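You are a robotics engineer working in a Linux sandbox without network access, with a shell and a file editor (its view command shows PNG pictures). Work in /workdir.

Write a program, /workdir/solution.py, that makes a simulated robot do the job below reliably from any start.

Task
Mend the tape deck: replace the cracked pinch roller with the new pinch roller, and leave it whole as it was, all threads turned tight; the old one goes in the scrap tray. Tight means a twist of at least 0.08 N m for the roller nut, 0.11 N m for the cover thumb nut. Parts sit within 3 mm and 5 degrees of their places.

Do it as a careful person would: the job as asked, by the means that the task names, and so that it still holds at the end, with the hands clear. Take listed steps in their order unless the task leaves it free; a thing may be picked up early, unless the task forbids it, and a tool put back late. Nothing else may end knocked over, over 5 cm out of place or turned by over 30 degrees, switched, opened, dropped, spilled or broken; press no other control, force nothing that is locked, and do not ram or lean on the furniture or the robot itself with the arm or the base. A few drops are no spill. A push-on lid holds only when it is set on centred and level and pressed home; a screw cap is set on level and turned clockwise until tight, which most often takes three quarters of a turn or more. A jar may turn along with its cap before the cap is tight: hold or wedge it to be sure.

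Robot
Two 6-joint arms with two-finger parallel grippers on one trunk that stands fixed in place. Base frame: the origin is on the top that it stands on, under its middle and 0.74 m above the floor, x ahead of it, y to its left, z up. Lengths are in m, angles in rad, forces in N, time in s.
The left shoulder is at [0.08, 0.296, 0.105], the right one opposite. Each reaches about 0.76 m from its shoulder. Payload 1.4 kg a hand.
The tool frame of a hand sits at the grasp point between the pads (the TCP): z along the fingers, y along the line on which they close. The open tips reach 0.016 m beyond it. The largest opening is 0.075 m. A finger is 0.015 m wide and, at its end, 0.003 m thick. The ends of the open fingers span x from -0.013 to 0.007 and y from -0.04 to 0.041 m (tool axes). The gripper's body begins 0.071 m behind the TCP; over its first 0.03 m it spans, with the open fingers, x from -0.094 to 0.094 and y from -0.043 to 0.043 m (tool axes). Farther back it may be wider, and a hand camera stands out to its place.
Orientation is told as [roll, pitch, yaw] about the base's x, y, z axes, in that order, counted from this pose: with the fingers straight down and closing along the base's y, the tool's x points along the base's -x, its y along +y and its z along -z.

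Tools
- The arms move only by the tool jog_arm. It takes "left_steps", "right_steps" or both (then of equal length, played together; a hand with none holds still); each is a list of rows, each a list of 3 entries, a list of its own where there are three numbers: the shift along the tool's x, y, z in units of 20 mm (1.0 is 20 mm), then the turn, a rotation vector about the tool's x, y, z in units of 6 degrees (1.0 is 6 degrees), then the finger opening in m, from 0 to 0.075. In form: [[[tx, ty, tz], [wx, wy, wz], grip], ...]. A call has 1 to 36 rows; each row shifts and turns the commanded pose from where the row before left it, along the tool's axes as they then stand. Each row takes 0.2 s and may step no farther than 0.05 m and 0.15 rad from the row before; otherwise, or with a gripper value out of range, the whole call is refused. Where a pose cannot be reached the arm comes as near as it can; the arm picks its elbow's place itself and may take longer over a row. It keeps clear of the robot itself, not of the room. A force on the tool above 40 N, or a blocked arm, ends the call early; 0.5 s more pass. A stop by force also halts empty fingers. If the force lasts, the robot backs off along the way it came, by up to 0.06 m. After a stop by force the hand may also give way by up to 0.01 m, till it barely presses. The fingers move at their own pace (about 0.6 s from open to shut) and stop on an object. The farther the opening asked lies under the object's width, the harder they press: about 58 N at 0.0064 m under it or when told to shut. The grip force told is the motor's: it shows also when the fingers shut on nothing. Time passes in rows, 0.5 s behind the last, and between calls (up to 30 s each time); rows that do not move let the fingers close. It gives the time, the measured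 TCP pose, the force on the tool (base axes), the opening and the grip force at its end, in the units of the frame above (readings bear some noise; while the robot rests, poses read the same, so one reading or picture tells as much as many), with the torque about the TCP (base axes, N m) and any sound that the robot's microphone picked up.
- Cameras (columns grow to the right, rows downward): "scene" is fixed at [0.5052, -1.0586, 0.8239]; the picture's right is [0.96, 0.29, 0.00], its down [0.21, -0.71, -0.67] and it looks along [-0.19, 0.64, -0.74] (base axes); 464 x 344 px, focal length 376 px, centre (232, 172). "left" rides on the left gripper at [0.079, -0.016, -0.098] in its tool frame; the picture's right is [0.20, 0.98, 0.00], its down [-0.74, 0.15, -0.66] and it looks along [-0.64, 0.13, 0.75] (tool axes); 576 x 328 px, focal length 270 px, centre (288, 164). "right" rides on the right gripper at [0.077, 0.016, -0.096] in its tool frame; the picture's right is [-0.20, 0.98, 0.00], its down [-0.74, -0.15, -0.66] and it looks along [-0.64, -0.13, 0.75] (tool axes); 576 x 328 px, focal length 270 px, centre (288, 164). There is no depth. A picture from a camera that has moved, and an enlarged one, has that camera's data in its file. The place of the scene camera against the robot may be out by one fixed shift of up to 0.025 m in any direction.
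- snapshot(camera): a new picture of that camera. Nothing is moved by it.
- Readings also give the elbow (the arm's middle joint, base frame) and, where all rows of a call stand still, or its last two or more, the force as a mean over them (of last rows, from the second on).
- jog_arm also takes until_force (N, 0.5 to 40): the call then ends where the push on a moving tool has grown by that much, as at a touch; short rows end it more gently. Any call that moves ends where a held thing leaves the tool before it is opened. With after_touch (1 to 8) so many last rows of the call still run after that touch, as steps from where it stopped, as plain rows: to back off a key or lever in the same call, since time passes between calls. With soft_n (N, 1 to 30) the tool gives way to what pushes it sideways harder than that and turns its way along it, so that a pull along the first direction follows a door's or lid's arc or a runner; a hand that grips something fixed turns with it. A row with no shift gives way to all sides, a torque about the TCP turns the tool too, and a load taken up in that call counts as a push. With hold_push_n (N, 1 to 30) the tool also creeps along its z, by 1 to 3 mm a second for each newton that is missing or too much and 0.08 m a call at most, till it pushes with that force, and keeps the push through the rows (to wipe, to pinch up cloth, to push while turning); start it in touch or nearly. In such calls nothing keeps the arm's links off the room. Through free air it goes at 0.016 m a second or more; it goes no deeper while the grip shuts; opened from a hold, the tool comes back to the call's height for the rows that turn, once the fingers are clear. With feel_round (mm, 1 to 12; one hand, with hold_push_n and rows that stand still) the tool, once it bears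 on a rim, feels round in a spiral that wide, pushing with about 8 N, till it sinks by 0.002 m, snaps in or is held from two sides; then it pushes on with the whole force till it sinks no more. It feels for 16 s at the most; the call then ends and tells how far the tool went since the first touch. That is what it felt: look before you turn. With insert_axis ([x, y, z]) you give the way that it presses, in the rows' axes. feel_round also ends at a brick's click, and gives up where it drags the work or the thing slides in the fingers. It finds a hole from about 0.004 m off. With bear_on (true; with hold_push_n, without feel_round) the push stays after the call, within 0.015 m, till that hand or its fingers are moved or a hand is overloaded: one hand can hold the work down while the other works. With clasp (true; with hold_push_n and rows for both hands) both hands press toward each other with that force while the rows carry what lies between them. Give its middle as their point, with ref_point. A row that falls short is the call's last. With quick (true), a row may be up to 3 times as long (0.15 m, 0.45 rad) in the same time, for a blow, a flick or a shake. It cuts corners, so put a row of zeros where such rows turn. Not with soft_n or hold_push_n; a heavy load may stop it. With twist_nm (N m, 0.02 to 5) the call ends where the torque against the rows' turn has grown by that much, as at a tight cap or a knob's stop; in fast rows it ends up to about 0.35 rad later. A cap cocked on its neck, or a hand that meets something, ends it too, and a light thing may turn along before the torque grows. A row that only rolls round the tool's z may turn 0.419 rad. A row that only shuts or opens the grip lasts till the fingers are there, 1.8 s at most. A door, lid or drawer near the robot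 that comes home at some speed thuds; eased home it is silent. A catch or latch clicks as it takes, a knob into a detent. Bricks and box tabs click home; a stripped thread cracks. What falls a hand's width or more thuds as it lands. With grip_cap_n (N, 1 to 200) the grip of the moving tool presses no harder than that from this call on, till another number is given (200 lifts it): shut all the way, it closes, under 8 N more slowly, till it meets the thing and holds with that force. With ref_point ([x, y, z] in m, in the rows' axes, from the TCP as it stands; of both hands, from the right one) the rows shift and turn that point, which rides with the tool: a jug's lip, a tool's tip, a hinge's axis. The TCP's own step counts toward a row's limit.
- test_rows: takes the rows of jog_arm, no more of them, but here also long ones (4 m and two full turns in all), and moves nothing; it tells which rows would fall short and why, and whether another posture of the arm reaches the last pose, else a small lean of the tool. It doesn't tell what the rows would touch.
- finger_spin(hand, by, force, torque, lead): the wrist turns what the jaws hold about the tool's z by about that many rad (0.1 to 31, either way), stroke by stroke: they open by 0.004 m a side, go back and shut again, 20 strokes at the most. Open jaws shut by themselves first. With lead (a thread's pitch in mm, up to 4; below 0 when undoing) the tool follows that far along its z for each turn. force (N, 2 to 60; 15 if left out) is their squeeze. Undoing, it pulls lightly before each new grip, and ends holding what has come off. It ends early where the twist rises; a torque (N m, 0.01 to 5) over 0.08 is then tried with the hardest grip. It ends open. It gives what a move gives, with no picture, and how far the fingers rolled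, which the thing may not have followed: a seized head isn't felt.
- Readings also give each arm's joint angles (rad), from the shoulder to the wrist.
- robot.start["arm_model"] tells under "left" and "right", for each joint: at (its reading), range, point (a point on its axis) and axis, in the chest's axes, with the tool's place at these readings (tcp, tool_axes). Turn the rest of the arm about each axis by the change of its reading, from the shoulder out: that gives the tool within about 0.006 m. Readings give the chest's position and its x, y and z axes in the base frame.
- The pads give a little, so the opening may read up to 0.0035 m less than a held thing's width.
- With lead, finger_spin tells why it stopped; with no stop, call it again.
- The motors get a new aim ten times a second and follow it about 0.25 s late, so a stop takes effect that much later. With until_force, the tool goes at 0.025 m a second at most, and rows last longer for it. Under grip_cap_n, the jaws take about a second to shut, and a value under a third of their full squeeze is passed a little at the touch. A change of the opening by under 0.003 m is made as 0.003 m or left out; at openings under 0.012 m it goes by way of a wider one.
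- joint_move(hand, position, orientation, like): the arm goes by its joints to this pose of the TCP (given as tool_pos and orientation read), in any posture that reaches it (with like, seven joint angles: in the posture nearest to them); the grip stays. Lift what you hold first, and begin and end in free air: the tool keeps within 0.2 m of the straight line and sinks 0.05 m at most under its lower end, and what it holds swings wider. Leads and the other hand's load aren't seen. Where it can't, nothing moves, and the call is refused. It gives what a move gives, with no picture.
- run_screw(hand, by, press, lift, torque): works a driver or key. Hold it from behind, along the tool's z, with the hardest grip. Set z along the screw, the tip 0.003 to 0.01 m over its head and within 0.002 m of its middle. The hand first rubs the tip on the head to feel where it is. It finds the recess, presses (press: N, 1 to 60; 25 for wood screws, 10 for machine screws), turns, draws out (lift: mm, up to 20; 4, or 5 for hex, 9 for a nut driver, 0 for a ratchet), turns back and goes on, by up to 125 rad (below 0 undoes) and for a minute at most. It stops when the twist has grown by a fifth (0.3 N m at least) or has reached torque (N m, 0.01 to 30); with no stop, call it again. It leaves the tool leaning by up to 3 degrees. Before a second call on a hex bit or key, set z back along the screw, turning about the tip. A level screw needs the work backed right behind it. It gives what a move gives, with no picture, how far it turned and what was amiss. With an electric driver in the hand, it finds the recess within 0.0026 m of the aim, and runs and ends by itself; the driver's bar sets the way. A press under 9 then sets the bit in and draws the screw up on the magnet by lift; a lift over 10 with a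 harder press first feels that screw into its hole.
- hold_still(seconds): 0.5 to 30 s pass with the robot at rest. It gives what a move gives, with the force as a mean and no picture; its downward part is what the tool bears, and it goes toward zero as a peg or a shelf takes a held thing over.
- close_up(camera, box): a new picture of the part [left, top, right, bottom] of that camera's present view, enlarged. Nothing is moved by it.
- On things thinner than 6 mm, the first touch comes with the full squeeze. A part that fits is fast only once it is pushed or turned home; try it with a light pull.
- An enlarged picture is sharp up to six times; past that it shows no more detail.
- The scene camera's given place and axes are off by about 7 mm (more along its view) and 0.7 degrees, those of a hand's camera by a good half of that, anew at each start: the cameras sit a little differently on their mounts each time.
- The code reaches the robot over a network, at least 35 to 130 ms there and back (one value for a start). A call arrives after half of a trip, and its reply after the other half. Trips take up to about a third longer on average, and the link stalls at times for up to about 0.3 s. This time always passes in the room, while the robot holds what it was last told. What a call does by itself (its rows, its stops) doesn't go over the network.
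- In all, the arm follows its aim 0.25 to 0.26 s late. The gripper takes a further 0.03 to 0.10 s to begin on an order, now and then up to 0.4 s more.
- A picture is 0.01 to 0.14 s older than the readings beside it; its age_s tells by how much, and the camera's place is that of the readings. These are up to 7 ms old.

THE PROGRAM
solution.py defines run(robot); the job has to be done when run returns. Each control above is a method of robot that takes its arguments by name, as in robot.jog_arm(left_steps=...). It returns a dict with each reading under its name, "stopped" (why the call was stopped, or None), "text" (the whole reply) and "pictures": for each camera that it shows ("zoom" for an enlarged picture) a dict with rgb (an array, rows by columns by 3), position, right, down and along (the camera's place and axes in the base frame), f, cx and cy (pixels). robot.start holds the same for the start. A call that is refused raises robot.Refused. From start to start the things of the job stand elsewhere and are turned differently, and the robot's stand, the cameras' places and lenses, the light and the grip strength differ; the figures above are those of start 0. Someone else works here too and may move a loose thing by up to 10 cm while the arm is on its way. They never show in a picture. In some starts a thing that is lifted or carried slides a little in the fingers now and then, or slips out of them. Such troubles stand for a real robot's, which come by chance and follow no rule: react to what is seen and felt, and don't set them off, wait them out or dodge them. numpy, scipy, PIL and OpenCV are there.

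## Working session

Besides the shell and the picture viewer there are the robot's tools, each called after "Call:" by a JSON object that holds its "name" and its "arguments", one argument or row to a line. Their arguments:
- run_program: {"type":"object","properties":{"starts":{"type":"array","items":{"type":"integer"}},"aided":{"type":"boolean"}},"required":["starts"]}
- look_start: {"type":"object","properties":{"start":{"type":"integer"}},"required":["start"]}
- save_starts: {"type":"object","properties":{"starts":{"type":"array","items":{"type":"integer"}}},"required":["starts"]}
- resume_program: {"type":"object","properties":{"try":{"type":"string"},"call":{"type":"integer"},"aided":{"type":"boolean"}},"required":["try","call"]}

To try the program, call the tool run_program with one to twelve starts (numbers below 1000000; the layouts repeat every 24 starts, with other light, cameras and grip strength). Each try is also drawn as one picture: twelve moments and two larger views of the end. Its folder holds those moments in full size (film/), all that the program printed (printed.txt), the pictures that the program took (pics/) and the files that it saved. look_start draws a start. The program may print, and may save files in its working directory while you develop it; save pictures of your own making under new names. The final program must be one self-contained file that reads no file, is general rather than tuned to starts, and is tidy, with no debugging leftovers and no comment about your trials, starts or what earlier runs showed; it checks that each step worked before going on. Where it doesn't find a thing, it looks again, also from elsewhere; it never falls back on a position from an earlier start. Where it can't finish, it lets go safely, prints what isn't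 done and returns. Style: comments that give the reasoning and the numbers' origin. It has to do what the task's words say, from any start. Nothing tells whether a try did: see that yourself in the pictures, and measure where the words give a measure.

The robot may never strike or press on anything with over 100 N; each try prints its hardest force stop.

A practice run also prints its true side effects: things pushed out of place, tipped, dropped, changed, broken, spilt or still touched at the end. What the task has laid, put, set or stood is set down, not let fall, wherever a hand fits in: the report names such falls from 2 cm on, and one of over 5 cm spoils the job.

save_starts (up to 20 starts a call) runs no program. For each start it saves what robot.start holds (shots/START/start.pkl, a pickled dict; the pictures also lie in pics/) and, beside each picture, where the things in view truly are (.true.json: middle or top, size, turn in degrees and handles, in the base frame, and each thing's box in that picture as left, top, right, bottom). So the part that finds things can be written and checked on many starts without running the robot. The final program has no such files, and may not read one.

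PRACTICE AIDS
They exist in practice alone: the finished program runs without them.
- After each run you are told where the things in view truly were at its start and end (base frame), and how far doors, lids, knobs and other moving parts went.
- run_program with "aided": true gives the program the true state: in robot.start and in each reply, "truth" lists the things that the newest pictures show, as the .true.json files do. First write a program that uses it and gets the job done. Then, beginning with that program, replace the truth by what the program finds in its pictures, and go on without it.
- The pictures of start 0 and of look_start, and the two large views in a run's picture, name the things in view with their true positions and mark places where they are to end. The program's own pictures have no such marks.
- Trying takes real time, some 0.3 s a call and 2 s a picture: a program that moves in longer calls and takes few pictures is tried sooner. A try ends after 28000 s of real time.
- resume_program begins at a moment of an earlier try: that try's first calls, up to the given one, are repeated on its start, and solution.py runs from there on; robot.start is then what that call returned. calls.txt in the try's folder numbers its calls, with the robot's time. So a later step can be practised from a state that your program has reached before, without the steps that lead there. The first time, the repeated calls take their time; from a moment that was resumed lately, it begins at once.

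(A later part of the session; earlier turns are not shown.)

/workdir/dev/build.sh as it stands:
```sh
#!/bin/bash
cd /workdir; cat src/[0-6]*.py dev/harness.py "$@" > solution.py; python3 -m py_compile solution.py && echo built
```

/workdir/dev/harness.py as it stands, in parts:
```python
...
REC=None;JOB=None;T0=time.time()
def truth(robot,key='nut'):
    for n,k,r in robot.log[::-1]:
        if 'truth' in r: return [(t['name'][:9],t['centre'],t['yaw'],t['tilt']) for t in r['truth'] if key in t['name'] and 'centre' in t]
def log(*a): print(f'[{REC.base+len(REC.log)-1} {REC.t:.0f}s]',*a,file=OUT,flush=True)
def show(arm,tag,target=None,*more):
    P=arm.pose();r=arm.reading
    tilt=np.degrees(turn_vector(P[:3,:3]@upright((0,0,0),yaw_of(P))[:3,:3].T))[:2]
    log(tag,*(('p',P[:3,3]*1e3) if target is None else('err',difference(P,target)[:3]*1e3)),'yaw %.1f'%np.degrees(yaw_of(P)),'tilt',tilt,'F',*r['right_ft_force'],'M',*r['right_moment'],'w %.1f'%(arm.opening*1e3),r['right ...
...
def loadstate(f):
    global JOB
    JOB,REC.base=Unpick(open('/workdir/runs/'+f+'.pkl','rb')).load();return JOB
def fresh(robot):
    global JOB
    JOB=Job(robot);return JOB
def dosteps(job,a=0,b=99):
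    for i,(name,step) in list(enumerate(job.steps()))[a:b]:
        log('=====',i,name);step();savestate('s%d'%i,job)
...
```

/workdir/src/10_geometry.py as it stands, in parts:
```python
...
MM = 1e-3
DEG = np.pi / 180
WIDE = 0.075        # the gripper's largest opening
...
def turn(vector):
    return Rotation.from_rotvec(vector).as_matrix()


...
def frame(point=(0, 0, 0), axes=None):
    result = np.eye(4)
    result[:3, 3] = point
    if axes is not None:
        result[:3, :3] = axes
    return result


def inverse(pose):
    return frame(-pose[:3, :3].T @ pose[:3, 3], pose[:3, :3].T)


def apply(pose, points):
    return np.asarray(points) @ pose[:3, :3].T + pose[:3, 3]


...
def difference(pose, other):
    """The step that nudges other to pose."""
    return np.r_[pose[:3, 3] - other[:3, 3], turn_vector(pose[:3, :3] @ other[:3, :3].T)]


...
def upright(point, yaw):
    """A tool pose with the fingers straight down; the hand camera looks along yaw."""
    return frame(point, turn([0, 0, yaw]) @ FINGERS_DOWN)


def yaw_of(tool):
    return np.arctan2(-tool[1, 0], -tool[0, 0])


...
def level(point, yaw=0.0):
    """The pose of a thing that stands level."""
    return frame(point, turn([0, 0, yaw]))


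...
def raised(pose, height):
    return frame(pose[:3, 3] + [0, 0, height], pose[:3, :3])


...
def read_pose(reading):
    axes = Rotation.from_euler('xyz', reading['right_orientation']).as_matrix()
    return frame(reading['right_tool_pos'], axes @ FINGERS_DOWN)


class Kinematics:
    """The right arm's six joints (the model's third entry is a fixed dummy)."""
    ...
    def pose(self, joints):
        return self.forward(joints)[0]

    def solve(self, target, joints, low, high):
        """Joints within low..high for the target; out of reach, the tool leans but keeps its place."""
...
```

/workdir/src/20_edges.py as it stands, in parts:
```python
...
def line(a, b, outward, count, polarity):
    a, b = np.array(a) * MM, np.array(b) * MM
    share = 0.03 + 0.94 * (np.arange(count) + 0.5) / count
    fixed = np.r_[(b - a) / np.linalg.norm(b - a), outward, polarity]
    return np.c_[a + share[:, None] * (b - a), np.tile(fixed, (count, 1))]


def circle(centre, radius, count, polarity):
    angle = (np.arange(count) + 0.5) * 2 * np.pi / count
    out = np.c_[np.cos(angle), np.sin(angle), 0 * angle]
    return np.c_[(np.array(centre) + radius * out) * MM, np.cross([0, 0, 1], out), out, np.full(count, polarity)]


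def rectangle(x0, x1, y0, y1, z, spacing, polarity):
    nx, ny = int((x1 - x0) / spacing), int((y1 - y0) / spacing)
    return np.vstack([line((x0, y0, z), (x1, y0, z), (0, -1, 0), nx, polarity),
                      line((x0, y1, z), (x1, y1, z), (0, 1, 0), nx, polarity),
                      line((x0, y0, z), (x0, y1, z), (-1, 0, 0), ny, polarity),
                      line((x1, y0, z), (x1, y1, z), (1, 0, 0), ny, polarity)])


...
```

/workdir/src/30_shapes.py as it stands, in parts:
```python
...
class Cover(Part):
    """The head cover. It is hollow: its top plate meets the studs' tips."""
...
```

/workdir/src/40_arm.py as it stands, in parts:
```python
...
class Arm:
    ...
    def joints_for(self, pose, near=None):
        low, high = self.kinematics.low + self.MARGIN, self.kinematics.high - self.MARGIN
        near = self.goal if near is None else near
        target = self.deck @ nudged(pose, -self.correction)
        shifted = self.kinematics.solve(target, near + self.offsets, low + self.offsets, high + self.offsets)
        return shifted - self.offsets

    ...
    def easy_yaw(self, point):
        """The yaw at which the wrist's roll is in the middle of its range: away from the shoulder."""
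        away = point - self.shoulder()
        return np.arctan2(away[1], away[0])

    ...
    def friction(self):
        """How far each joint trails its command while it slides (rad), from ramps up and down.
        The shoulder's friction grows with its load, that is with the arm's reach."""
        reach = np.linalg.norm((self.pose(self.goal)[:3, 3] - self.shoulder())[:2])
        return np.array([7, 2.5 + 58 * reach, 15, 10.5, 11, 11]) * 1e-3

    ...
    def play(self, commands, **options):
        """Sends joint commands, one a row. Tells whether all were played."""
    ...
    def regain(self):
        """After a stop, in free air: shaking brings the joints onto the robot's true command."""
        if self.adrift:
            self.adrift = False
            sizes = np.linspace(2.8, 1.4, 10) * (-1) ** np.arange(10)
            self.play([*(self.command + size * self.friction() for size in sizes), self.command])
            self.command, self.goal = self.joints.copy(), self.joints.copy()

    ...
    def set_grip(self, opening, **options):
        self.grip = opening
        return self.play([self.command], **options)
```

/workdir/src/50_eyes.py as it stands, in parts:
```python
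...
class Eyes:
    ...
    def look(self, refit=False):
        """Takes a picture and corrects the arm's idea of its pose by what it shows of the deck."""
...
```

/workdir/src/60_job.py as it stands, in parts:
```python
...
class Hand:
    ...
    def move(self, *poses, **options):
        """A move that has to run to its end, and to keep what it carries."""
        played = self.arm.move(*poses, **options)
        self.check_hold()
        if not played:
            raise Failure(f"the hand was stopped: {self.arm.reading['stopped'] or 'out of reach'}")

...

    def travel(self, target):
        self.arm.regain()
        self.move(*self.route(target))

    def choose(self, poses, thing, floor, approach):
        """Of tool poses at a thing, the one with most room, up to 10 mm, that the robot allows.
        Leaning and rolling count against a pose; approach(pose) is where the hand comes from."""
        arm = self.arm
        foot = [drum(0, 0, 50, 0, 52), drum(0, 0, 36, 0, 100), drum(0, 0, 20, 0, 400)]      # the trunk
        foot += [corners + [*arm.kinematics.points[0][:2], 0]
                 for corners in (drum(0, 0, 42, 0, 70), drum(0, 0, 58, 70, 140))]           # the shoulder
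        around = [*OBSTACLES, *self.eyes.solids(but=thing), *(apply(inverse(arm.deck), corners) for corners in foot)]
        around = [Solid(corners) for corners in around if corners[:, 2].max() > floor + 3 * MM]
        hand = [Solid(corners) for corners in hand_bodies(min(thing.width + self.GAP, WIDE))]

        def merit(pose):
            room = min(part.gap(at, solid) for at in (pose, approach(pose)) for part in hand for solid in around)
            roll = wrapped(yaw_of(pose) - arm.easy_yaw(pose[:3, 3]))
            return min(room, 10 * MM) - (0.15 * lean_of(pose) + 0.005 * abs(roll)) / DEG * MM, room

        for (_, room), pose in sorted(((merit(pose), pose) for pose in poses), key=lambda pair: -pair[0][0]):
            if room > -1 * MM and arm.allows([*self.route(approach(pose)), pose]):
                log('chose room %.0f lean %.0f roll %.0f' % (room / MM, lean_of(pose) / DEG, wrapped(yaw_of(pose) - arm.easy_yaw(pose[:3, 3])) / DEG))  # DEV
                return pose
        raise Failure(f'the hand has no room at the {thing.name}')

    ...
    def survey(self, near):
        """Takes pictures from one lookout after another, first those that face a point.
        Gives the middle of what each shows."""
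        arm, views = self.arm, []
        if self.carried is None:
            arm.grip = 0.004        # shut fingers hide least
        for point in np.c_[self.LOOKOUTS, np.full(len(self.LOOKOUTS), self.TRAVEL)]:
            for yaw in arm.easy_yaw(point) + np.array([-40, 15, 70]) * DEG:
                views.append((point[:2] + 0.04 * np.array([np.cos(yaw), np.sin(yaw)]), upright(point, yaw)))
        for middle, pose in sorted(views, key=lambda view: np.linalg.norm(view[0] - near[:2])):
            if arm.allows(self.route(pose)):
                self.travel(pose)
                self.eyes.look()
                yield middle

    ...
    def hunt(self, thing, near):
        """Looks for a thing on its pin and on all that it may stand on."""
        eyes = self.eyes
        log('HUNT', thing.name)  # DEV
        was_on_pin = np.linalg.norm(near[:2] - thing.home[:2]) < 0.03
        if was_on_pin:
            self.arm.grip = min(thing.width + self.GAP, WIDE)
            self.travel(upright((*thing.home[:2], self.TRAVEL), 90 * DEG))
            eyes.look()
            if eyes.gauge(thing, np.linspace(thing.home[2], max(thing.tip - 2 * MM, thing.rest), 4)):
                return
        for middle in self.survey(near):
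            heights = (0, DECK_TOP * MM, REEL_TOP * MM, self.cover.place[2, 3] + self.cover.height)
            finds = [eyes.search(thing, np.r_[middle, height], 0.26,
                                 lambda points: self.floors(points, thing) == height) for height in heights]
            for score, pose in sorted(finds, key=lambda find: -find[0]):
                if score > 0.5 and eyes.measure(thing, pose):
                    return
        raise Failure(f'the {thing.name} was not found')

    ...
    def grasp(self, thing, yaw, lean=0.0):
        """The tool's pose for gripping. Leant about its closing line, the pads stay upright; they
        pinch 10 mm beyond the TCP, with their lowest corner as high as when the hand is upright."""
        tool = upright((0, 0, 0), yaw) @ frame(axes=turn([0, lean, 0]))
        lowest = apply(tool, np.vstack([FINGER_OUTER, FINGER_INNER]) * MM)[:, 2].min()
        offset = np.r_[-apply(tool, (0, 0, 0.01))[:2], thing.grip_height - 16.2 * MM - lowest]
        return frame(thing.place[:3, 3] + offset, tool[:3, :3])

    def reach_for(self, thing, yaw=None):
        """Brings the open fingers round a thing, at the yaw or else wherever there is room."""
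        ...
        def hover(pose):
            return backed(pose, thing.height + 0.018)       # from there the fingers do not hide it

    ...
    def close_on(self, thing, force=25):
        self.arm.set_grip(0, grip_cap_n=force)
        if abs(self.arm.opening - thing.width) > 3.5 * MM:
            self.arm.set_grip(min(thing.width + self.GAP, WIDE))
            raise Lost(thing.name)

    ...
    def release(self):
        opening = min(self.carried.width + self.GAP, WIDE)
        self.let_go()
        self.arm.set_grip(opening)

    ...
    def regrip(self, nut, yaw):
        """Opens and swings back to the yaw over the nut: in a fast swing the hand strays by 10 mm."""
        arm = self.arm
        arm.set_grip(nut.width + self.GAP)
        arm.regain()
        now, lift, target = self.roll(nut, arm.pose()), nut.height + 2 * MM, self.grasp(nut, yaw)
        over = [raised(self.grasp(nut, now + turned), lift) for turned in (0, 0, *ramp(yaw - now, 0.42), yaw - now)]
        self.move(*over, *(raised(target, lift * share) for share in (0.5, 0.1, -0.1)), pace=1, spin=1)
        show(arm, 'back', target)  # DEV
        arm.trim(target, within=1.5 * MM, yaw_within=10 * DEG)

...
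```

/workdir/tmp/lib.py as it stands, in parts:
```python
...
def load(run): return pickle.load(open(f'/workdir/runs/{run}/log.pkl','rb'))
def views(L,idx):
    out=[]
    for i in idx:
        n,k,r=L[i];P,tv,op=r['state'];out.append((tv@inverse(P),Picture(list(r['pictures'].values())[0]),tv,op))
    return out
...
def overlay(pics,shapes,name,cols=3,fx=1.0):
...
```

```bash
cd /workdir && cat > tmp/t1.py <<'E'
exec(open('/workdir/tmp/lib.py').read())
np.set_printoptions(precision=1, suppress=True, linewidth=200)
def commands(L):
    """integrate rows -> commanded joints per row"""
    K=Kinematics(L[0][2]);P=read_pose(L[0][2]);q=np.array(L[0][2]['right_joint angles'])[K.JOINTS];out={}
    for i,(n,k,r) in enumerate(L):
        if n=='jog_arm':
            qs=[]
            for s,w,g in k['right_steps']:
                P=P@frame(np.array(s)*0.02,turn(np.array(w)*6*DEG));q=K.solve(P,q,K.low,K.high);qs.append(q)
            rough=np.array(r['right_joint angles'])[K.JOINTS];m=K.solve(read_pose(r),rough,rough-.02,rough+.02)
            if r['stopped'] or 'short by' in r['text']: P=read_pose(r);q=m
            out[i]=(np.array(qs),m)
    return out
if __name__=='__main__':
    L=load(sys.argv[1]);C=commands(L);last=None
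    for i in range(int(sys.argv[2]),int(sys.argv[3])):
        if i in C:
            qs,m=C[i]
            if last is not None: print(i,len(qs),'first',(qs[0]-last)*1e3,'end',(qs[-1]-last)*1e3,'moved',(m-last)*1e3,'lag',(qs[-1]-m)*1e3)
            last=m
E
python3 tmp/t1.py 021_start8 316 346
```

```text
320 4 first [-18.4 -23.   42.6 -43.1   6.1 -16.8] end [-11.4  -4.4  39.  -34.    2.7  -2.9] moved [ -1.6   1.   23.5 -26.    1.    2.3] lag [-9.8 -5.4 15.5 -8.   1.6 -5.2]
323 2 first [ 0.  58.   0.  39.1 54.9  0. ] end [ 0.  13.4  0.  10.  19.4  0. ] moved [ 5.6 23.7 -1.6 18.2 17.6 -0.1] lag [ -5.6 -10.3   1.6  -8.3   1.8   0.1]
324 2 first [  0.  -35.7   0.  -24.1  39.8   0. ] end [ 0.  -6.7  0.  -5.4 10.   0. ] moved [ 5.4 -2.4 -0.3 -1.3 11.2  3. ] lag [-5.4 -4.2  0.3 -4.1 -1.2 -3. ]
325 2 first [  0.  -25.8   0.  -19.1  37.5   0. ] end [ 0.  -2.1  0.  -3.1  7.1  0. ] moved [ 9.6  0.6 -1.6  1.3  8.3  4.6] lag [-9.6 -2.7  1.6 -4.4 -1.2 -4.6]
326 2 first [ -0.   22.8   0.  -26.8  72.5  54.8] end [ 0.   2.3  0.  -5.  16.9 26. ] moved [ 5.9  3.9 -2.7 -0.7 23.7 33.3] lag [-5.9 -1.6  2.7 -4.3 -6.7 -7.3]
327 2 first [  0.   28.6   0.  -17.3  29.9   0. ] end [ 0.   3.4  0.  -1.2  3.1  0. ] moved [ 5.6 12.2 -1.3  0.3  3.1  1.9] lag [-5.6 -8.8  1.3 -1.5  0.  -1.9]
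328 2 first [  0.  -28.7   0.   14.1  54.9   0. ] end [ 0.  -5.4  0.   0.8  8.5  0. ] moved [ 7.3  2.1 -2.3  5.9 14.6  5.7] lag [-7.3 -7.5  2.3 -5.1 -6.1 -5.7]
329 2 first [  0.  -22.8   0.  -14.   42.8   0. ] end [ 0.  -2.3  0.  -1.7  5.3  0. ] moved [ 2.8 -1.6 -2.2  0.6  7.3  0.2] lag [-2.8 -0.7  2.2 -2.3 -2.  -0.2]
330 2 first [ 0.  21.7  0.  -0.  30.5  0. ] end [ 0.   2.6  0.  -0.   2.1  0. ] moved [ 5.3  9.6 -2.5  1.6  2.4  3.5] lag [-5.3 -7.   2.5 -1.6 -0.4 -3.5]
331 2 first [  0.  -21.    0.   14.4  59.2   0. ] end [ 0.  -2.2  0.   2.5  8.   0. ] moved [ 1.3  0.2 -1.1  6.5 15.9 -0.2] lag [-1.3 -2.4  1.1 -4.  -7.9  0.2]
332 2 first [  0.   -0.    0.  -13.8 -44.6   0. ] end [ 0.  -0.   0.  -2.2 -6.1  0. ] moved [  3.4   1.3  -1.8   1.2 -14.2   0.9] lag [-3.4 -1.3  1.8 -3.4  8.1 -0.9]
335 2 first [ 0.  -0.   0.  16.  34.8  0. ] end [ 0.  -0.   0.   0.7  8.   0. ] moved [ 7.8 -0.4 -1.6  9.8  8.   2.8] lag [-7.8  0.4  1.6 -9.1 -0.1 -2.8]
336 2 first [  0.   37.8   0.  -24.8  50.9   0. ] end [ 0.   5.4  0.  -5.7 11.8  0. ] moved [ 5.6 18.8 -5.3  0.5 14.7  2.7] lag [ -5.6 -13.4   5.3  -6.2  -2.9  -2.7]
337 2 first [  0.  -32.8   0.   -0.   33.3   0. ] end [ 0.  -5.3  0.  -0.   5.6  0. ] moved [ 2.8 -1.  -1.8  2.1  3.1  2.5] lag [-2.8 -4.4  1.8 -2.1  2.5 -2.5]
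338 2 first [  0.  -23.9   0.   14.3  42.9   0. ] end [ 0.  -1.2  0.   0.9  7.   0. ] moved [ 4.1  1.1 -4.6  7.8  8.1  2.6] lag [-4.1 -2.3  4.6 -6.9 -1.1 -2.6]
339 2 first [  0.   27.3   0.  -20.1  58.4  54.8] end [ 0.   4.6  0.  -5.   9.4 27.7] moved [ 2.9  7.8 -0.7 -0.2 16.2 30.9] lag [-2.9 -3.2  0.7 -4.8 -6.8 -3.2]
340 2 first [  0.   -0.    0.  -20.2 -30.3   0. ] end [ 0.  -0.   0.  -3.6 -2.   0. ] moved [ 4.6 -0.9  1.8 -1.5 -8.5 -0.2] lag [-4.6  0.9 -1.8 -2.1  6.5  0.2]
341 2 first [  0.   -0.    0.  -21.2  64.5   0. ] end [ 0.  -0.   0.  -2.8 13.6  0. ] moved [ 4.   1.4 -2.8  0.5 22.8  3. ] lag [-4.  -1.4  2.8 -3.4 -9.2 -3. ]
342 2 first [  0.   25.2   0.   16.  -30.2   0. ] end [ 0.   3.5  0.   0.7 -3.2  0. ] moved [ 6.3  5.6 -0.2  6.9 -7.2  2. ] lag [-6.3 -2.   0.2 -6.2  4.1 -2. ]
343 2 first [  0.   20.9   0.  -22.1  57.5   0. ] end [ 0.   1.3  0.  -4.5 14.   0. ] moved [ 2.1  3.9 -8.2  1.1 14.3  1. ] lag [-2.1 -2.6  8.2 -5.6 -0.2 -1. ]
344 2 first [ 0.  37.2  0.  18.2 25.3  0. ] end [0.  7.3 0.  4.  2.9 0. ] moved [ 2.6 15.5 -2.9 11.8  0.9  1. ] lag [-2.6 -8.3  2.9 -7.9  2.  -1. ]
```

```bash
cd /workdir && cat > tmp/t2.py <<'E'
import sys
a=sys.argv;sys.argv=['x']
src=open('/workdir/tmp/t1.py').read().split("if __name__")[0];exec(src)
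import matplotlib;matplotlib.use('Agg');import matplotlib.pyplot as plt
runs=a[1:]
fig,ax=plt.subplots(6,len(runs),figsize=(7*len(runs),11),squeeze=False)
for c,run in enumerate(runs):
    L=load(run);C=commands(L)
    idx=[i for i in C if len(C[i][0])>=4]
    for j in range(6):
        ax[j,c].plot(idx,[1e3*(C[i][1]-C[i][0][-1])[j] for i in idx],'.');ax[j,c].set_ylim(-25,25);ax[j,c].grid()
        for i in C:
            if L[i][2]['stopped'] or 'short by' in L[i][2]['text']: ax[j,c].axvline(i,color='r')
    ax[0,c].set_title(run)
plt.tight_layout();plt.savefig('tmp/o.png',dpi=70)
E
python3 tmp/t2.py 021_start8 021_start20 021_start0
```

```text
Traceback (most recent call last):
  File "/workdir/tmp/t2.py", line 4, in <module>
    import matplotlib;matplotlib.use('Agg');import matplotlib.pyplot as plt
    ^^^^^^^^^^^^^^^^^
ModuleNotFoundError: No module named 'matplotlib'
```

```bash
cd /workdir && cat >> tmp/lib.py <<'E'
def plot(name,grid,ylim,w=500,h=130):
    """grid[r][c]=(title,[(x,y,colour)],vlines)"""
    rows=[]
    for row in grid:
        ims=[]
        for title,series,vl in row:
            im=np.full((h,w,3),255,np.uint8);xs=np.concatenate([np.asarray(s[0],float) for s in series]);x0,x1=xs.min(),xs.max()+1e-9
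            X=lambda x:int(5+(x-x0)/(x1-x0)*(w-10));Y=lambda y:int(h/2-np.clip(y/ylim,-1,1)*(h/2-2))
            for y in (-.5,0,.5): cv2.line(im,(0,Y(y*ylim)),(w,Y(y*ylim)),(200,200,200) if y else (120,120,120))
            for x in vl: cv2.line(im,(X(x),0),(X(x),h),(0,0,255))
            for xs,ys,col in series:
                for x,y in zip(xs,ys): cv2.circle(im,(X(x),Y(y)),2,col,-1)
            cv2.putText(im,title,(3,12),0,.4,(0,0,0));cv2.rectangle(im,(0,0),(w-1,h-1),(0,0,0));ims.append(im)
        rows.append(np.hstack(ims))
    cv2.imwrite(name,np.vstack(rows))
def commands(L):
    K=Kinematics(L[0][2]);P=read_pose(L[0][2]);q=np.array(L[0][2]['right_joint angles'])[K.JOINTS];out={}
    for i,(n,k,r) in enumerate(L):
        if n=='jog_arm':
            qs=[]
            for s,w,g in k['right_steps']:
                P=P@frame(np.array(s)*0.02,turn(np.array(w)*6*DEG));q=K.solve(P,q,K.low,K.high);qs.append(q)
            rough=np.array(r['right_joint angles'])[K.JOINTS];m=K.solve(read_pose(r),rough,rough-.02,rough+.02)
            if r['stopped'] or 'short by' in r['text']: P=read_pose(r);q=m
            out[i]=(np.array(qs),m)
    return out
E
cat > tmp/t2.py <<'E'
exec(open('/workdir/tmp/lib.py').read())
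runs=sys.argv[1:];grid=[[] for j in range(6)]
for run in runs:
    L=load(run);C=commands(L)
    idx=[i for i in C if len(C[i][0])>=4]
    st=[i for i in C if L[i][2]['stopped'] or 'short by' in L[i][2]['text']]
    for j in range(6): grid[j].append((f'{run} J{j+1} meas-cmd +-25',[(idx,[1e3*(C[i][1]-C[i][0][-1])[j] for i in idx],(150,0,0))],st))
plot('tmp/o.png',grid,25,w=420)
E
python3 tmp/t2.py 021_start8 021_start20 021_start0
```

```text
(no output)
```

View /workdir/tmp/o.png

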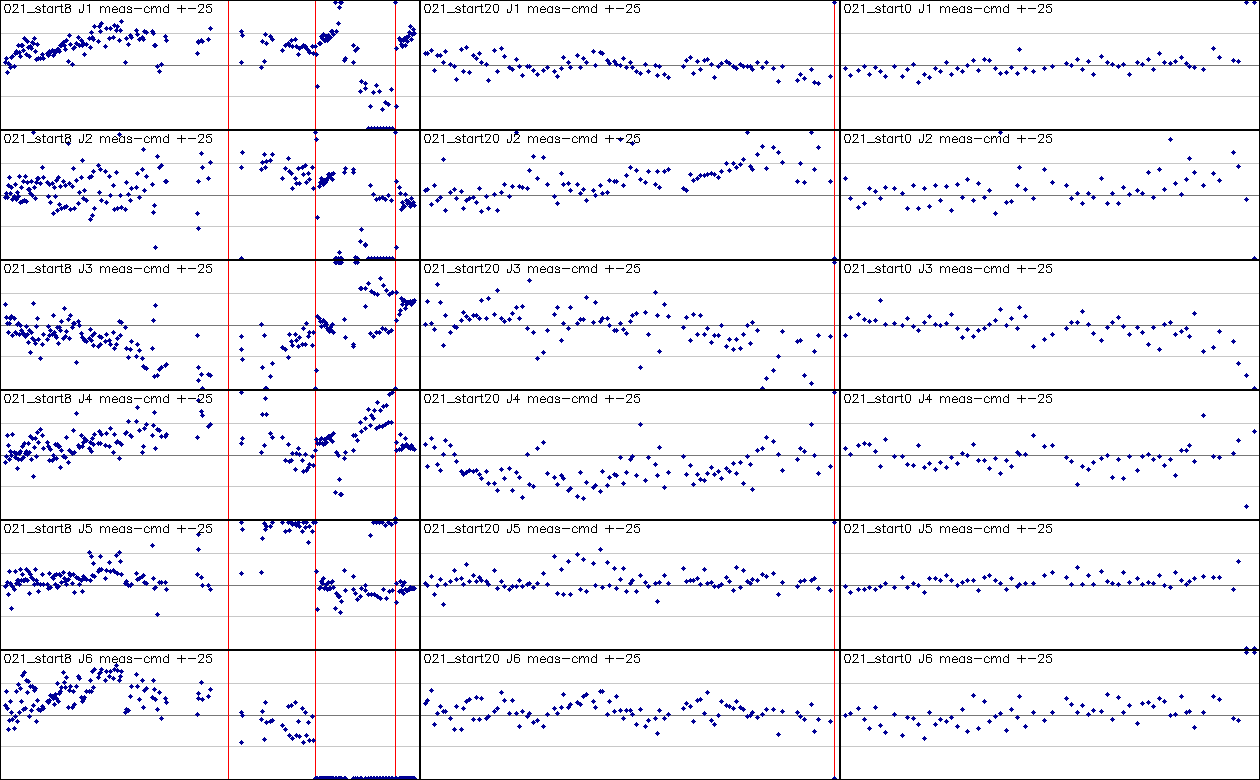

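```bash
cd /workdir && head -c 900 runs/021_start8/calls.txt; echo; cat > tmp/t3.py <<'E'
exec(open('/workdir/tmp/lib.py').read())
def cmd2(L,rs,rw,order=0,n=430):
    K=Kinematics(L[0][2]);P=read_pose(L[0][2]);q=np.array(L[0][2]['right_joint angles'])[K.JOINTS];out=[]
    for i,(nm,k,r) in enumerate(L[:n]):
        if nm=='jog_arm':
            for s,w,g in k['right_steps']:
                s=np.round(s,rs);w=np.round(w,rw)
                P=P@frame(s*0.02,turn(w*6*DEG))
            if r['stopped'] or 'short by' in r['text']: break
            if len(k['right_steps'])>=4: out.append(difference(read_pose(r),P))
    return np.array(out)
for run in ('021_start8','021_start20','021_start19','021_start14'):
    L=load(run)
    for rs,rw in ((9,9),(4,4),(3,3),(2,2),(2,9),(9,2),(2,1)):
        d=cmd2(L,rs,rw);print(run,rs,rw,np.sqrt((d**2).mean(0))*1e3)
L=load('021_start8');print(L[20][2]['text'])
E
python3 tmp/t3.py
```

```text
1 1.4 s jog_arm
2 1.6 s snapshot
3 5.8 s jog_arm
4 6.0 s snapshot
5 6.1 s close_up
6 8.5 s jog_arm
7 8.7 s snapshot
8 12.7 s jog_arm
9 12.9 s snapshot
10 15.6 s jog_arm
11 15.8 s snapshot
12 19.3 s jog_arm
13 19.4 s snapshot
14 22.9 s jog_arm
15 23.1 s snapshot
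16 25.6 s jog_arm
17 25.8 s snapshot
18 26.0 s close_up
19 28.0 s jog_arm
20 28.2 s snapshot
21 29.9 s jog_arm
22 33.1 s jog_arm
23 34.2 s jog_arm
24 39.1 s jog_arm
25 40.9 s jog_arm
26 46.0 s jog_arm
27 47.0 s jog_arm
28 51.9 s jog_arm
29 53.6 s jog_arm
30 58.6 s jog_arm
31 59.9 s jog_arm
32 64.8 s jog_arm
33 66.4 s jog_arm
34 71.5 s jog_arm
35 72.5 s jog_arm
36 77.4 s jog_arm
37 79.0 s jog_arm
38 84.1 s jog_arm
39 84.9 s jog_arm
40 89.8 s jog_arm
41 91.4 s jog_arm
42 96.5 s jog_arm
43 97.5 s jog_arm
44 102.4 s jog_arm
45 104.0 s jog_arm
46 109.2 s jog_arm
47 110.2 s jog_arm
48 115.1 s jog_arm
49 116.7 s jog_arm
50 121.8 s jog_ar
021_start8 9 9 [1.34 2.06 2.32 5.14 6.6  4.2 ]
021_start8 4 4 [1.35 2.06 2.33 5.14 6.62 4.19]
021_start8 3 3 [1.36 2.   2.55 5.54 6.17 4.2 ]
021_start8 2 2 [ 5.6   5.95  4.38 27.22  6.94  7.75]
021_start8 2 9 [4.83 4.58 4.16 5.14 6.6  4.2 ]
021_start8 9 2 [ 1.98  3.31  2.99 27.22  6.94  7.75]
021_start8 2 1 [  9.78  24.38  42.67 370.91 239.13 173.9 ]
021_start20 9 9 [1.97 1.47 2.3  5.28 7.09 4.09]
021_start20 4 4 [1.97 1.46 2.3  5.28 7.1  4.05]
021_start20 3 3 [1.81 1.37 2.24 5.42 7.16 3.83]
021_start20 2 2 [ 5.03  1.48  2.6  12.7  10.48 25.29]
021_start20 2 9 [5.29 1.33 2.16 5.28 7.09 4.09]
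021_start20 9 2 [ 1.8   2.24  2.98 12.7  10.48 25.29]
021_start20 2 1 [ 11.99   8.6   13.61 194.25 361.75 195.21]
021_start19 9 9 [ 4.64  4.64  4.52 16.88 22.6   3.49]
021_start19 4 4 [ 4.65  4.64  4.53 16.88 22.59  3.55]
021_start19 3 3 [ 4.76  4.64  4.59 16.63 22.79  3.82]
021_start19 2 2 [ 5.18  6.87  4.7  22.1  30.43 15.51]
021_start19 2 9 [ 5.15  6.12  5.53 16.88 22.6   3.49]
021_start19 9 2 [ 4.64  5.02  4.65 22.1  30.43 15.51]
021_start19 2 1 [13.82  7.76  8.09 83.85 79.77 91.45]
021_start14 9 9 [ 3.06  5.4   3.59 18.16 18.84  4.63]
021_start14 4 4 [ 3.06  5.39  3.59 18.15 18.85  4.63]
021_start14 3 3 [ 3.12  5.42  3.6  18.1  18.89  4.74]
021_start14 2 2 [ 3.83  6.13  3.57 19.63 23.21  5.09]
021_start14 2 9 [ 3.73  6.11  3.62 18.16 18.84  4.63]
021_start14 9 2 [ 3.07  5.41  3.59 19.63 23.21  5.09]
021_start14 2 1 [ 10.24  17.18  17.24 265.53 100.65 117.17]
taken
```

```bash
cd /workdir && for s in 0 5 14 19 20; do echo S$s; sed -n '/===== 4/,/STATE s4/p' runs/021_start$s/trace.txt | grep -E "cover" | cut -c1-130; done; cat > tmp/t4.py <<'E'
exec(open('/workdir/tmp/lib.py').read())
out=[]
for run in ('021_start0','021_start5'):
    L=load(run);i0=[int(l[1:].split()[0]) for l in open(f'runs/{run}/trace.txt') if '===== 4' in l][0]
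    idx=[i for i in range(i0,i0+12) if L[i][0]=='snapshot'][:3]
    out+=views(L,idx)
c=Cover()
overlay(out,[np.c_[apply(c.place,c.face[:,:3])]],'tmp/o.png',3,0.8)
E
python3 tmp/t4.py
```

```text
S0
[135 316s] ===== 4 take off the cover
[137 319s]   search head cover 0.65 [ -1.  -7. 110.]
[137 319s]   fit head cover 0.56 93/174 [ 0.1 -7.8 69.1] d [ 1.1 -0.8  0.1] [-0.   0.  -1.3]
[140 324s] at head cover err [ 0.1 -0.1 -0.5] yaw -7.5 tilt [-0.3  0.4] F -0.3 -0.3 0.4 M 0.01 -0.01 -0.01 w 71.0 0.0
[142 326s]   fit head cover 0.16 18/174 [ 0.8 -8.6 69.1] d [ 0.7 -0.8  0. ] [0.  0.  0.4]
[144 330s]   fit head cover 0.31 35/174 [-1.3 -5.2 21.6] d [-1.5 -0.7 -0.1] [ 0.   0.  -0.5]
[144 330s]   fit head cover 0.56 58/174 [-1.1 -4.5 18.9] d [-1.4  0.  -2.8] [-0.  -0.7 -1.6]
[147 334s]   search head cover 0.51 [ -1.4 134.1 109.5]
[147 334s]   fit head cover 0.89 100/174 [ -1.9 134.1  68.1] d [-0.5  0.  -0.4] [0.  0.  0.9]
S5
[144 323s] ===== 4 take off the cover
[146 327s]   search head cover 0.77 [  0.   0. 110.]
[146 327s]   fit head cover 0.92 140/174 [-0.8  0.5 68.9] d [-0.8  0.5 -0.1] [ 0.  -0.  -1.3]
[149 331s] at head cover err [ 0.1 -0.6  0.4] yaw 0.9 tilt [-0.7  0.2] F -0.1 -0.4 0.9 M -0.02 0.0 0.0 w 70.9 0.1
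[151 333s]   fit head cover 0.77 79/174 [-0.1  0.5 69. ] d [0.7 0.1 0.1] [-0.  -0.   0.1]
[154 340s]   fit head cover 0.90 92/174 [-0.8  0.5 22.7] d [ 0.   0.1 -0.1] [ 0.  -0.  -0.1]
[157 343s]   search head cover 0.66 [ -0.8 132.4 109.5]
[157 343s]   fit head cover 0.91 115/174 [ -1.1 132.1  67.9] d [-0.3 -0.3 -0.6] [-0.   0.   0.2]
S14
[158 342s] ===== 4 take off the cover
[160 346s]   search head cover 0.85 [  0.   0. 110.]
[160 346s]   fit head cover 0.91 152/174 [ 0.3 -0.1 68.9] d [ 0.3 -0.1 -0.1] [ 0.  -0.   0.1]
[163 351s] at head cover err [-0.   0.1  0.4] yaw 0.4 tilt [-1.5 -1.2] F -0.5 -0.9 -0.2 M -0.03 -0.01 0.02 w 71.3 0.1
[165 353s]   fit head cover 0.79 77/174 [ 0.4 -0.6 68.9] d [ 0.1 -0.4  0. ] [-0.  0.  0.]
[168 360s]   fit head cover 0.87 84/174 [ 0.2  0.5 22.5] d [0. 0. 0.] [0. 0. 0.]
[171 363s]   search head cover 0.59 [ -1.7 134.6 109.5]
[171 363s]   fit head cover 0.94 114/174 [ -2.  135.7  68. ] d [-0.4  1.1 -0.5] [0.  0.  0.1]
S19
[168 354s] ===== 4 take off the cover
[170 357s]   search head cover 0.83 [  0.   0. 110.]
[170 357s]   fit head cover 0.92 153/174 [-0.9 -0.  68.9] d [-0.9 -0.  -0.1] [ 0. -0. -1.]
[174 363s] at head cover err [-0.1  0.4 -1. ] yaw -0.7 tilt [-2.2  2.1] F -2.0 0.2 -1.0 M 0.06 -0.02 -0.01 w 70.7 0.1
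[176 364s]   fit head cover 0.75 76/174 [-0.4 -0.3 69. ] d [ 0.5 -0.2  0. ] [-0.   0.   0.4]
[179 372s]   fit head cover 0.80 79/174 [-0.3  0.8 21.2] d [ 0.   0.  -0.1] [0.  0.  0.1]
[182 375s]   search head cover 0.57 [  1.9 134.5 109.5]
[182 375s]   fit head cover 0.91 106/174 [  1.6 135.7  68.1] d [-0.3  1.1 -0.4] [0.  0.  0.2]
S20
[159 351s] ===== 4 take off the cover
[161 354s]   search head cover 0.74 [ -1.   2. 110.]
[161 354s]   fit head cover 0.90 137/174 [-0.8  1.2 68.9] d [ 0.2 -0.8 -0.1] [-0. -0.  0.]
[164 359s] at head cover err [ 0.5  0.1 -0.1] yaw -0.0 tilt [0.1 0.2] F 0.1 -0.5 0.5 M 0.05 0.01 0.0 w 70.7 0.1
[166 361s]   fit head cover 0.92 85/174 [-0.5  1.1 68.8] d [ 0.3 -0.  -0.2] [0. 0. 0.]
[169 368s]   fit head cover 1.00 92/174 [ 0.3  0.  22. ] d [-0.   0.   0.1] [-0.   0.  -0.1]
[172 373s]   search head cover 0.56 [  0.5 134.4 109.5]
[172 373s]   fit head cover 0.96 104/174 [  0.4 133.9  68. ] d [-0.1 -0.5 -0.5] [0.  0.  0.1]
```

View /workdir/tmp/o.png

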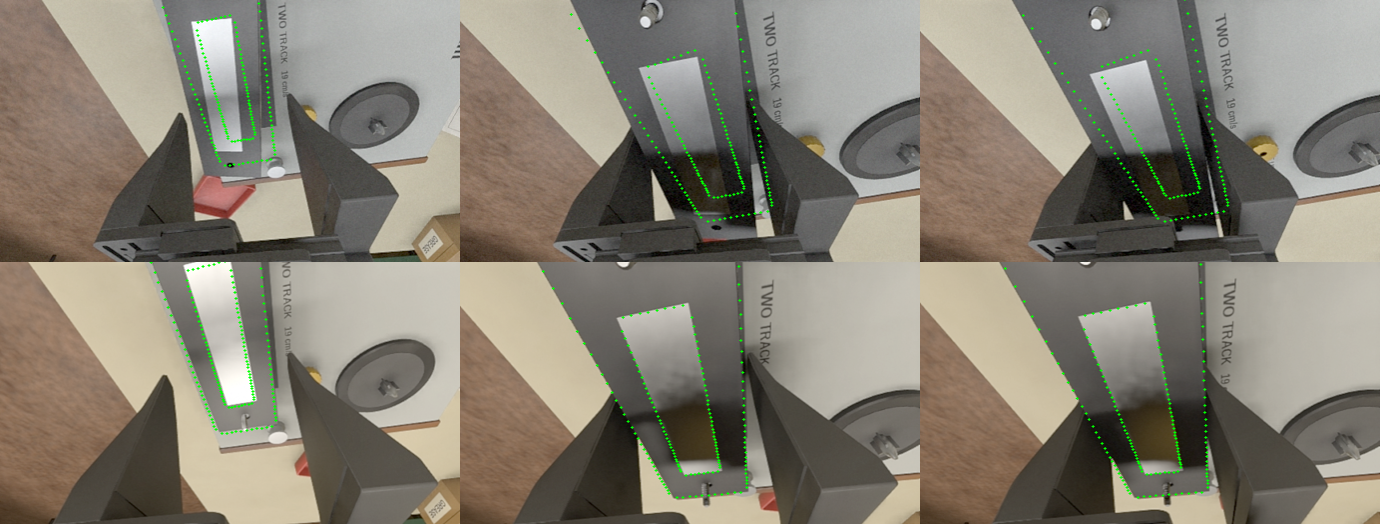

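```bash
cd /workdir && cat > tmp/t5.py <<'E'
exec(open('/workdir/tmp/lib.py').read())
# print whenever a thing's true pose changes
run=sys.argv[1];L=load(run);last={}
keys=sys.argv[2].split(',')
for i,(n,k,r) in enumerate(L):
    for t in r.get('truth',[]) or []:
        if 'centre' in t and any(x in t['name'] for x in keys):
            v=np.r_[np.array(t['centre'])*1e3,t['yaw'],t['tilt']]
            if t['name'] not in last or np.abs(v-last[t['name']]).max()>2.5:
                print(i,n,'%.0f'%r.get('time',0),t['name'],v);last[t['name']]=v
E
python3 tmp/t5.py 021_start0 head,new,tray; sed -n '/===== 3/,/===== 4/p' runs/021_start0/trace.txt | tail -22 | cut -c1-180;  python3 tmp/t5.py 021_start8 head,new,tray
```

```text
0 start 0 new pinch roller [ 117. -137.    7. -136.    0.]
0 start 0 head cover [ 298. -380.   89.  -45.    0.]
0 start 0 scrap tray [ 442. -640.   13.  -82.    0.]
136 jog_arm 319 head cover [ 296. -384.   99.  -51.    8.]
143 jog_arm 330 head cover [ 392. -282.  106.   49.    7.]
145 jog_arm 333 head cover [ 392. -285.   93.   46.    5.]
146 jog_arm 334 head cover [ 392. -285.   89.   46.    0.]
148 jog_arm 338 head cover [ 341. -368.  117.  -22.    8.]
151 jog_arm 340 head cover [ 339. -367.  110.  -22.    7.]
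154 jog_arm 342 head cover [ 343. -368.  107.  -23.    4.]
156 jog_arm 344 head cover [ 344. -368.  104.  -24.    6.]
159 jog_arm 347 head cover [ 348. -370.   99.  -27.   13.]
160 jog_arm 348 head cover [ 351. -372.   98.  -27.   15.]
161 jog_arm 349 head cover [ 355. -374.   97.  -28.   18.]
162 jog_arm 350 head cover [ 360. -376.   97.  -27.   19.]
[105 252s] back err [ 1.6 -1.1 -0.5] yaw -103.1 tilt [-0.  -0.3] F 0.0 0.6 0.0 M 0.0 0.03 0.03 w 36.7 0.0
[108 259s] turned 4.38 err [ 1.2 -0.2 -0.3] yaw 140.1 tilt [-0.2 -0.5] F 1.0 0.0 1.0 M 0.06 0.07 0.04 w 21.9 22.0
[110 265s] back err [ 1.   0.1 -0.9] yaw -103.0 tilt [ 0.  -0.1] F 0.2 -0.2 0.2 M 0.03 0.03 0.04 w 37.0 0.1
[112 272s] turned 5.06 err [ 1.3  0.  -1.3] yaw 139.9 tilt [-0.3  0.2] F -1.6 -1.1 0.1 M -0.04 -0.18 0.04 w 21.6 23.2
[114 278s] back err [ 1.  -0.6 -1. ] yaw -103.0 tilt [ 0.  -0.2] F 0.3 0.7 1.2 M 0.01 0.03 0.02 w 36.7 0.0
[116 284s] turned 5.73 err [ 0.5  1.1 -1.2] yaw 139.9 tilt [-0.4  0. ] F -0.1 -0.9 1.6 M 0.06 0.0 -0.02 w 21.3 21.0
[118 289s] back err [ 1.1  0.5 -2.1] yaw -103.0 tilt [ 0.  -0.1] F 0.4 0.8 -0.3 M 0.01 0.03 -0.03 w 37.3 0.0
[120 293s] pull 0.4 err [-0.1  0.4  0.4] yaw -103.0 tilt [ 0.1 -0.4] F 1.0 0.0 -3.4 M 0.0 -0.05 -0.03 w 21.9 21.7
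[122 299s] turned 6.41 err [ 2.4 -0.9 -1.8] yaw 140.0 tilt [-0.3 -0.4] F 0.3 -0.3 0.7 M -0.02 -0.05 0.0 w 21.6 22.5
[124 304s] back err [ 0.3  0.5 -0.9] yaw -103.0 tilt [-0.1 -0.1] F -0.3 0.4 0.1 M 0.01 0.03 0.0 w 36.7 0.0
[126 308s] pull 5.5 err [-0.7 -0.   5.5] yaw -103.0 tilt [ 0.2 -1.4] F -0.5 0.0 -1.3 M -0.02 0.01 0.0 w 21.9 20.8
[127 310s] slid p [ 72.3   0.4 143. ] yaw -103.1 tilt [-0.3  0.4] F 1.4 -0.2 0.0 M 0.02 0.01 -0.03 w 21.9 20.6 [ 0.6 -0.4 -3.1]
[128 310s] chose room 7 lean 0 roll -51
[130 313s]   look 0.95 104 [ 0.2 -1.9 -0.4] [-0.3  0.1  0. ]
[131 313s]   fit right thumb nut 0.66 41/78 [ 0.2 -0.2 17.1] d [ 0.7  1.6 -0. ] [-0. -0. -0.]
[131 313s]   fit right thumb nut 0.52 34/78 [-0.7 -0.6 18.1] d [-0.2  1.2  1. ] [ 0.1 -0.5  0. ]
[132 315s] down p [65.9 64.4 84.2] yaw -19.6 tilt [-0.   0.3] F -0.1 0.4 3.7 M -0.05 0.02 0.02 w 21.9 21.0 [-0.4 -1.5 -1.4]
[134 316s]   look 0.97 91 [-0.5  1.1  0.5] [-0.  -0.1  0.3]
[134 316s]   search right thumb nut 0.61 [65.6 64.5 81.5]
[135 316s]   fit right thumb nut 0.63 49/78 [64.7 64.8 68.5] d [-1.   0.3 -0. ] [ 0.  0. -0.]
[135 316s] STATE s3 real 738
[135 316s] ===== 4 take off the cover
0 start 0 new pinch roller [ 129. -156.    7.  -18.    0.]
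0 start 0 head cover [ 298. -380.   89.  -45.    0.]
0 start 0 scrap tray [ 465. -633.   13.  -22.    0.]
152 jog_arm 348 head cover [ 298. -378.  150.  -45.    1.]
153 jog_arm 351 head cover [ 392. -283.   98.   45.    1.]
155 jog_arm 353 head cover [ 391. -285.   89.   45.    0.]
317 jog_arm 626 new pinch roller [ 312. -394.  118.  -39.    2.]
320 jog_arm 628 new pinch roller [ 313. -394.  112.  -39.    1.]
323 jog_arm 629 new pinch roller [ 309. -396.  108.  -39.    3.]
326 jog_arm 632 new pinch roller [ 310. -398.  111.  -40.    3.]
327 jog_arm 633 new pinch roller [ 311. -396.  108.  -39.    4.]
331 jog_arm 637 new pinch roller [ 310. -399.  110.  -39.    6.]
332 jog_arm 638 new pinch roller [ 311. -395.  109.  -39.    5.]
338 jog_arm 643 new pinch roller [ 310. -396.  110.  -38.    8.]
344 jog_arm 649 new pinch roller [ 310. -395.  108.  -39.   11.]
353 jog_arm 657 new pinch roller [ 310. -395.  110.  -39.   14.]
361 jog_arm 664 new pinch roller [ 311. -395.  107.  -39.   18.]
363 jog_arm 666 new pinch roller [ 311. -396.  111.  -39.   20.]
364 jog_arm 667 new pinch roller [ 312. -394.  108.  -39.   20.]
371 jog_arm 672 new pinch roller [ 312. -394.  107.  -39.   23.]
376 jog_arm 677 new pinch roller [ 312. -395.  109.  -38.   26.]
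381 jog_arm 684 new pinch roller [ 312. -394.  105.  -39.   29.]
382 jog_arm 687 new pinch roller [ 310. -397.   88.  -39.    1.]
383 jog_arm 688 new pinch roller [ 310. -397.   80.  -39.    1.]
388 jog_arm 694 new pinch roller [ 310. -397.   80.  -35.    0.]
452 jog_arm 751 head cover [ 394. -285.   89.   45.    0.]
453 jog_arm 752 head cover [ 397. -285.   89.   45.    0.]
457 jog_arm 755 head cover [ 402. -285.   89.   45.    0.]
460 jog_arm 758 head cover [ 407. -284.   88.   45.    0.]
461 jog_arm 759 head cover [ 412. -284.   88.   44.    0.]
462 jog_arm 760 head cover [ 417. -284.   88.   44.    0.]
670 jog_arm 1123 head cover [ 297. -382.  151.  -45.    0.]
672 jog_arm 1127 head cover [ 298. -382.  108.  -45.    1.]
687 jog_arm 1139 head cover [ 298. -381.  103.  -45.    1.]
688 jog_arm 1141 head cover [ 299. -381.   90.  -45.    1.]
```

```bash
cd /workdir && python3 - <<'E'
import re
p='src/60_job.py';s=open(p).read()
s=s.replace('''    def travel(self, target):
        self.arm.regain()
        self.move(*self.route(target))
''','''    def travel(self, target, opening=None):
        """The fingers take a new opening only when they are up, clear of everything."""
        self.arm.regain()
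        route = self.route(target)
        if opening not in (None, self.arm.grip):
            self.move(route.pop(0))
            self.arm.grip = opening
        self.move(*route)

    def opening_for(self, thing):
        return min(thing.width + self.GAP, WIDE)
''')
s=s.replace('''        arm, views = self.arm, []
        if self.carried is None:
            arm.grip = 0.004        # shut fingers hide least
''','''        arm, views = self.arm, []
''')
s=s.replace('''                self.travel(pose)
                self.eyes.look()
                yield middle''','''                self.travel(pose, None if self.carried else 0.004)      # shut fingers hide least
                self.eyes.look()
                yield middle''')
s=s.replace('''            self.arm.grip = min(thing.width + self.GAP, WIDE)
            self.travel(upright((*thing.home[:2], self.TRAVEL), 90 * DEG))''','''            self.travel(upright((*thing.home[:2], self.TRAVEL), 90 * DEG), self.opening_for(thing))''')
s=s.replace('''        arm.grip = min(thing.width + self.GAP, WIDE)
        self.travel(hover(self.grasp(thing, yaw, lean)))''','''        self.travel(hover(self.grasp(thing, yaw, lean)), self.opening_for(thing))''')
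s=s.replace('min(thing.width + self.GAP, WIDE))]','self.opening_for(thing))]')
s=s.replace('self.arm.set_grip(min(thing.width + self.GAP, WIDE))','self.arm.set_grip(self.opening_for(thing))')
s=s.replace('opening = min(self.carried.width + self.GAP, WIDE)','opening = self.opening_for(self.carried)')
s=s.replace('set_grip(nut.width + self.GAP)','set_grip(self.opening_for(nut))')
open(p,'w').write(s)
E
grep -n "GAP" src/60_job.py
cat > dev/e15.py <<'E'
def torque_test(job,nut,force):
    hand=job.hand;arm=hand.arm
    hand.reach_for(nut,arm.easy_yaw(nut.home)+40*DEG);nut.home[:2]=nut.place[:2,3]
    hand.close_on(nut,force);axis=frame(nut.home)
    log(truth(REC,nut.name[-8:]))
    for lead in (1,2,2,3,3,4,4,5,5,6,7,8,10,12,14,17,20):
        start=arm.pose()
        arm.play([arm.joints_for(axis@level((0,0,0),-lead*DEG*k)@inverse(axis)@start) for k in (0.5,1,1,1)])
        lag=(arm.command-arm.joints)[5]
        show(arm,'lead %d turned %.1f lag %.0f'%(lead,(yaw_of(arm.pose())-yaw_of(start))/DEG,lag*1e3),None,[t[2] for t in truth(REC,nut.name[-8:])])
        if 'crack' in str(arm.reading.get('sound',''))+arm.reading['text']: log('CRACK');break
def main(robot):
    if robot.start['time']>1:
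        job=loadstate('021_start8/s4');torque_test(job,job.roller_nut,58);return
    job=fresh(robot);dosteps(job,0,2);hand=job.hand;arm=hand.arm;rng=np.random.default_rng(1)
    def shake(goal,a,b,n):
        arm.goal=goal;sizes=np.linspace(a,b,n)*(-1)**np.arange(n)
        arm.play([*(goal+s*arm.friction() for s in sizes),goal]);miss=arm.joints-goal
        arm.command=arm.joints.copy();return miss
    for point,yaw in (((20,-4,132),90),((-70,0,147),67)):
        for cfg in ((2.8,1.4,10),(2.4,1.4,6),(3,1,14),(2.2,1.0,9),(3.2,1.6,7)):
            target=upright(np.array(point)*MM+np.r_[rng.uniform(-3,3,2)*MM,0],yaw*DEG)
            hand.travel(raised(target,0.012),0.02);arm.move(target,pace=4*MM)
            log(cfg,'start',difference(arm.pose(),target)[:3]/MM)
            for k in range(4):
                miss=shake(arm.joints_for(target),*cfg)
                log('   ',difference(arm.pose(),target)[:3]/MM,miss*1e3)
    torque_test(job,job.thumb_nuts[0],58)
E
dev/build.sh dev/e15.py
```

```text
12:    GAP = 0.015         # the fingers open this much wider than a thing
63:        return min(thing.width + self.GAP, WIDE)
built
```

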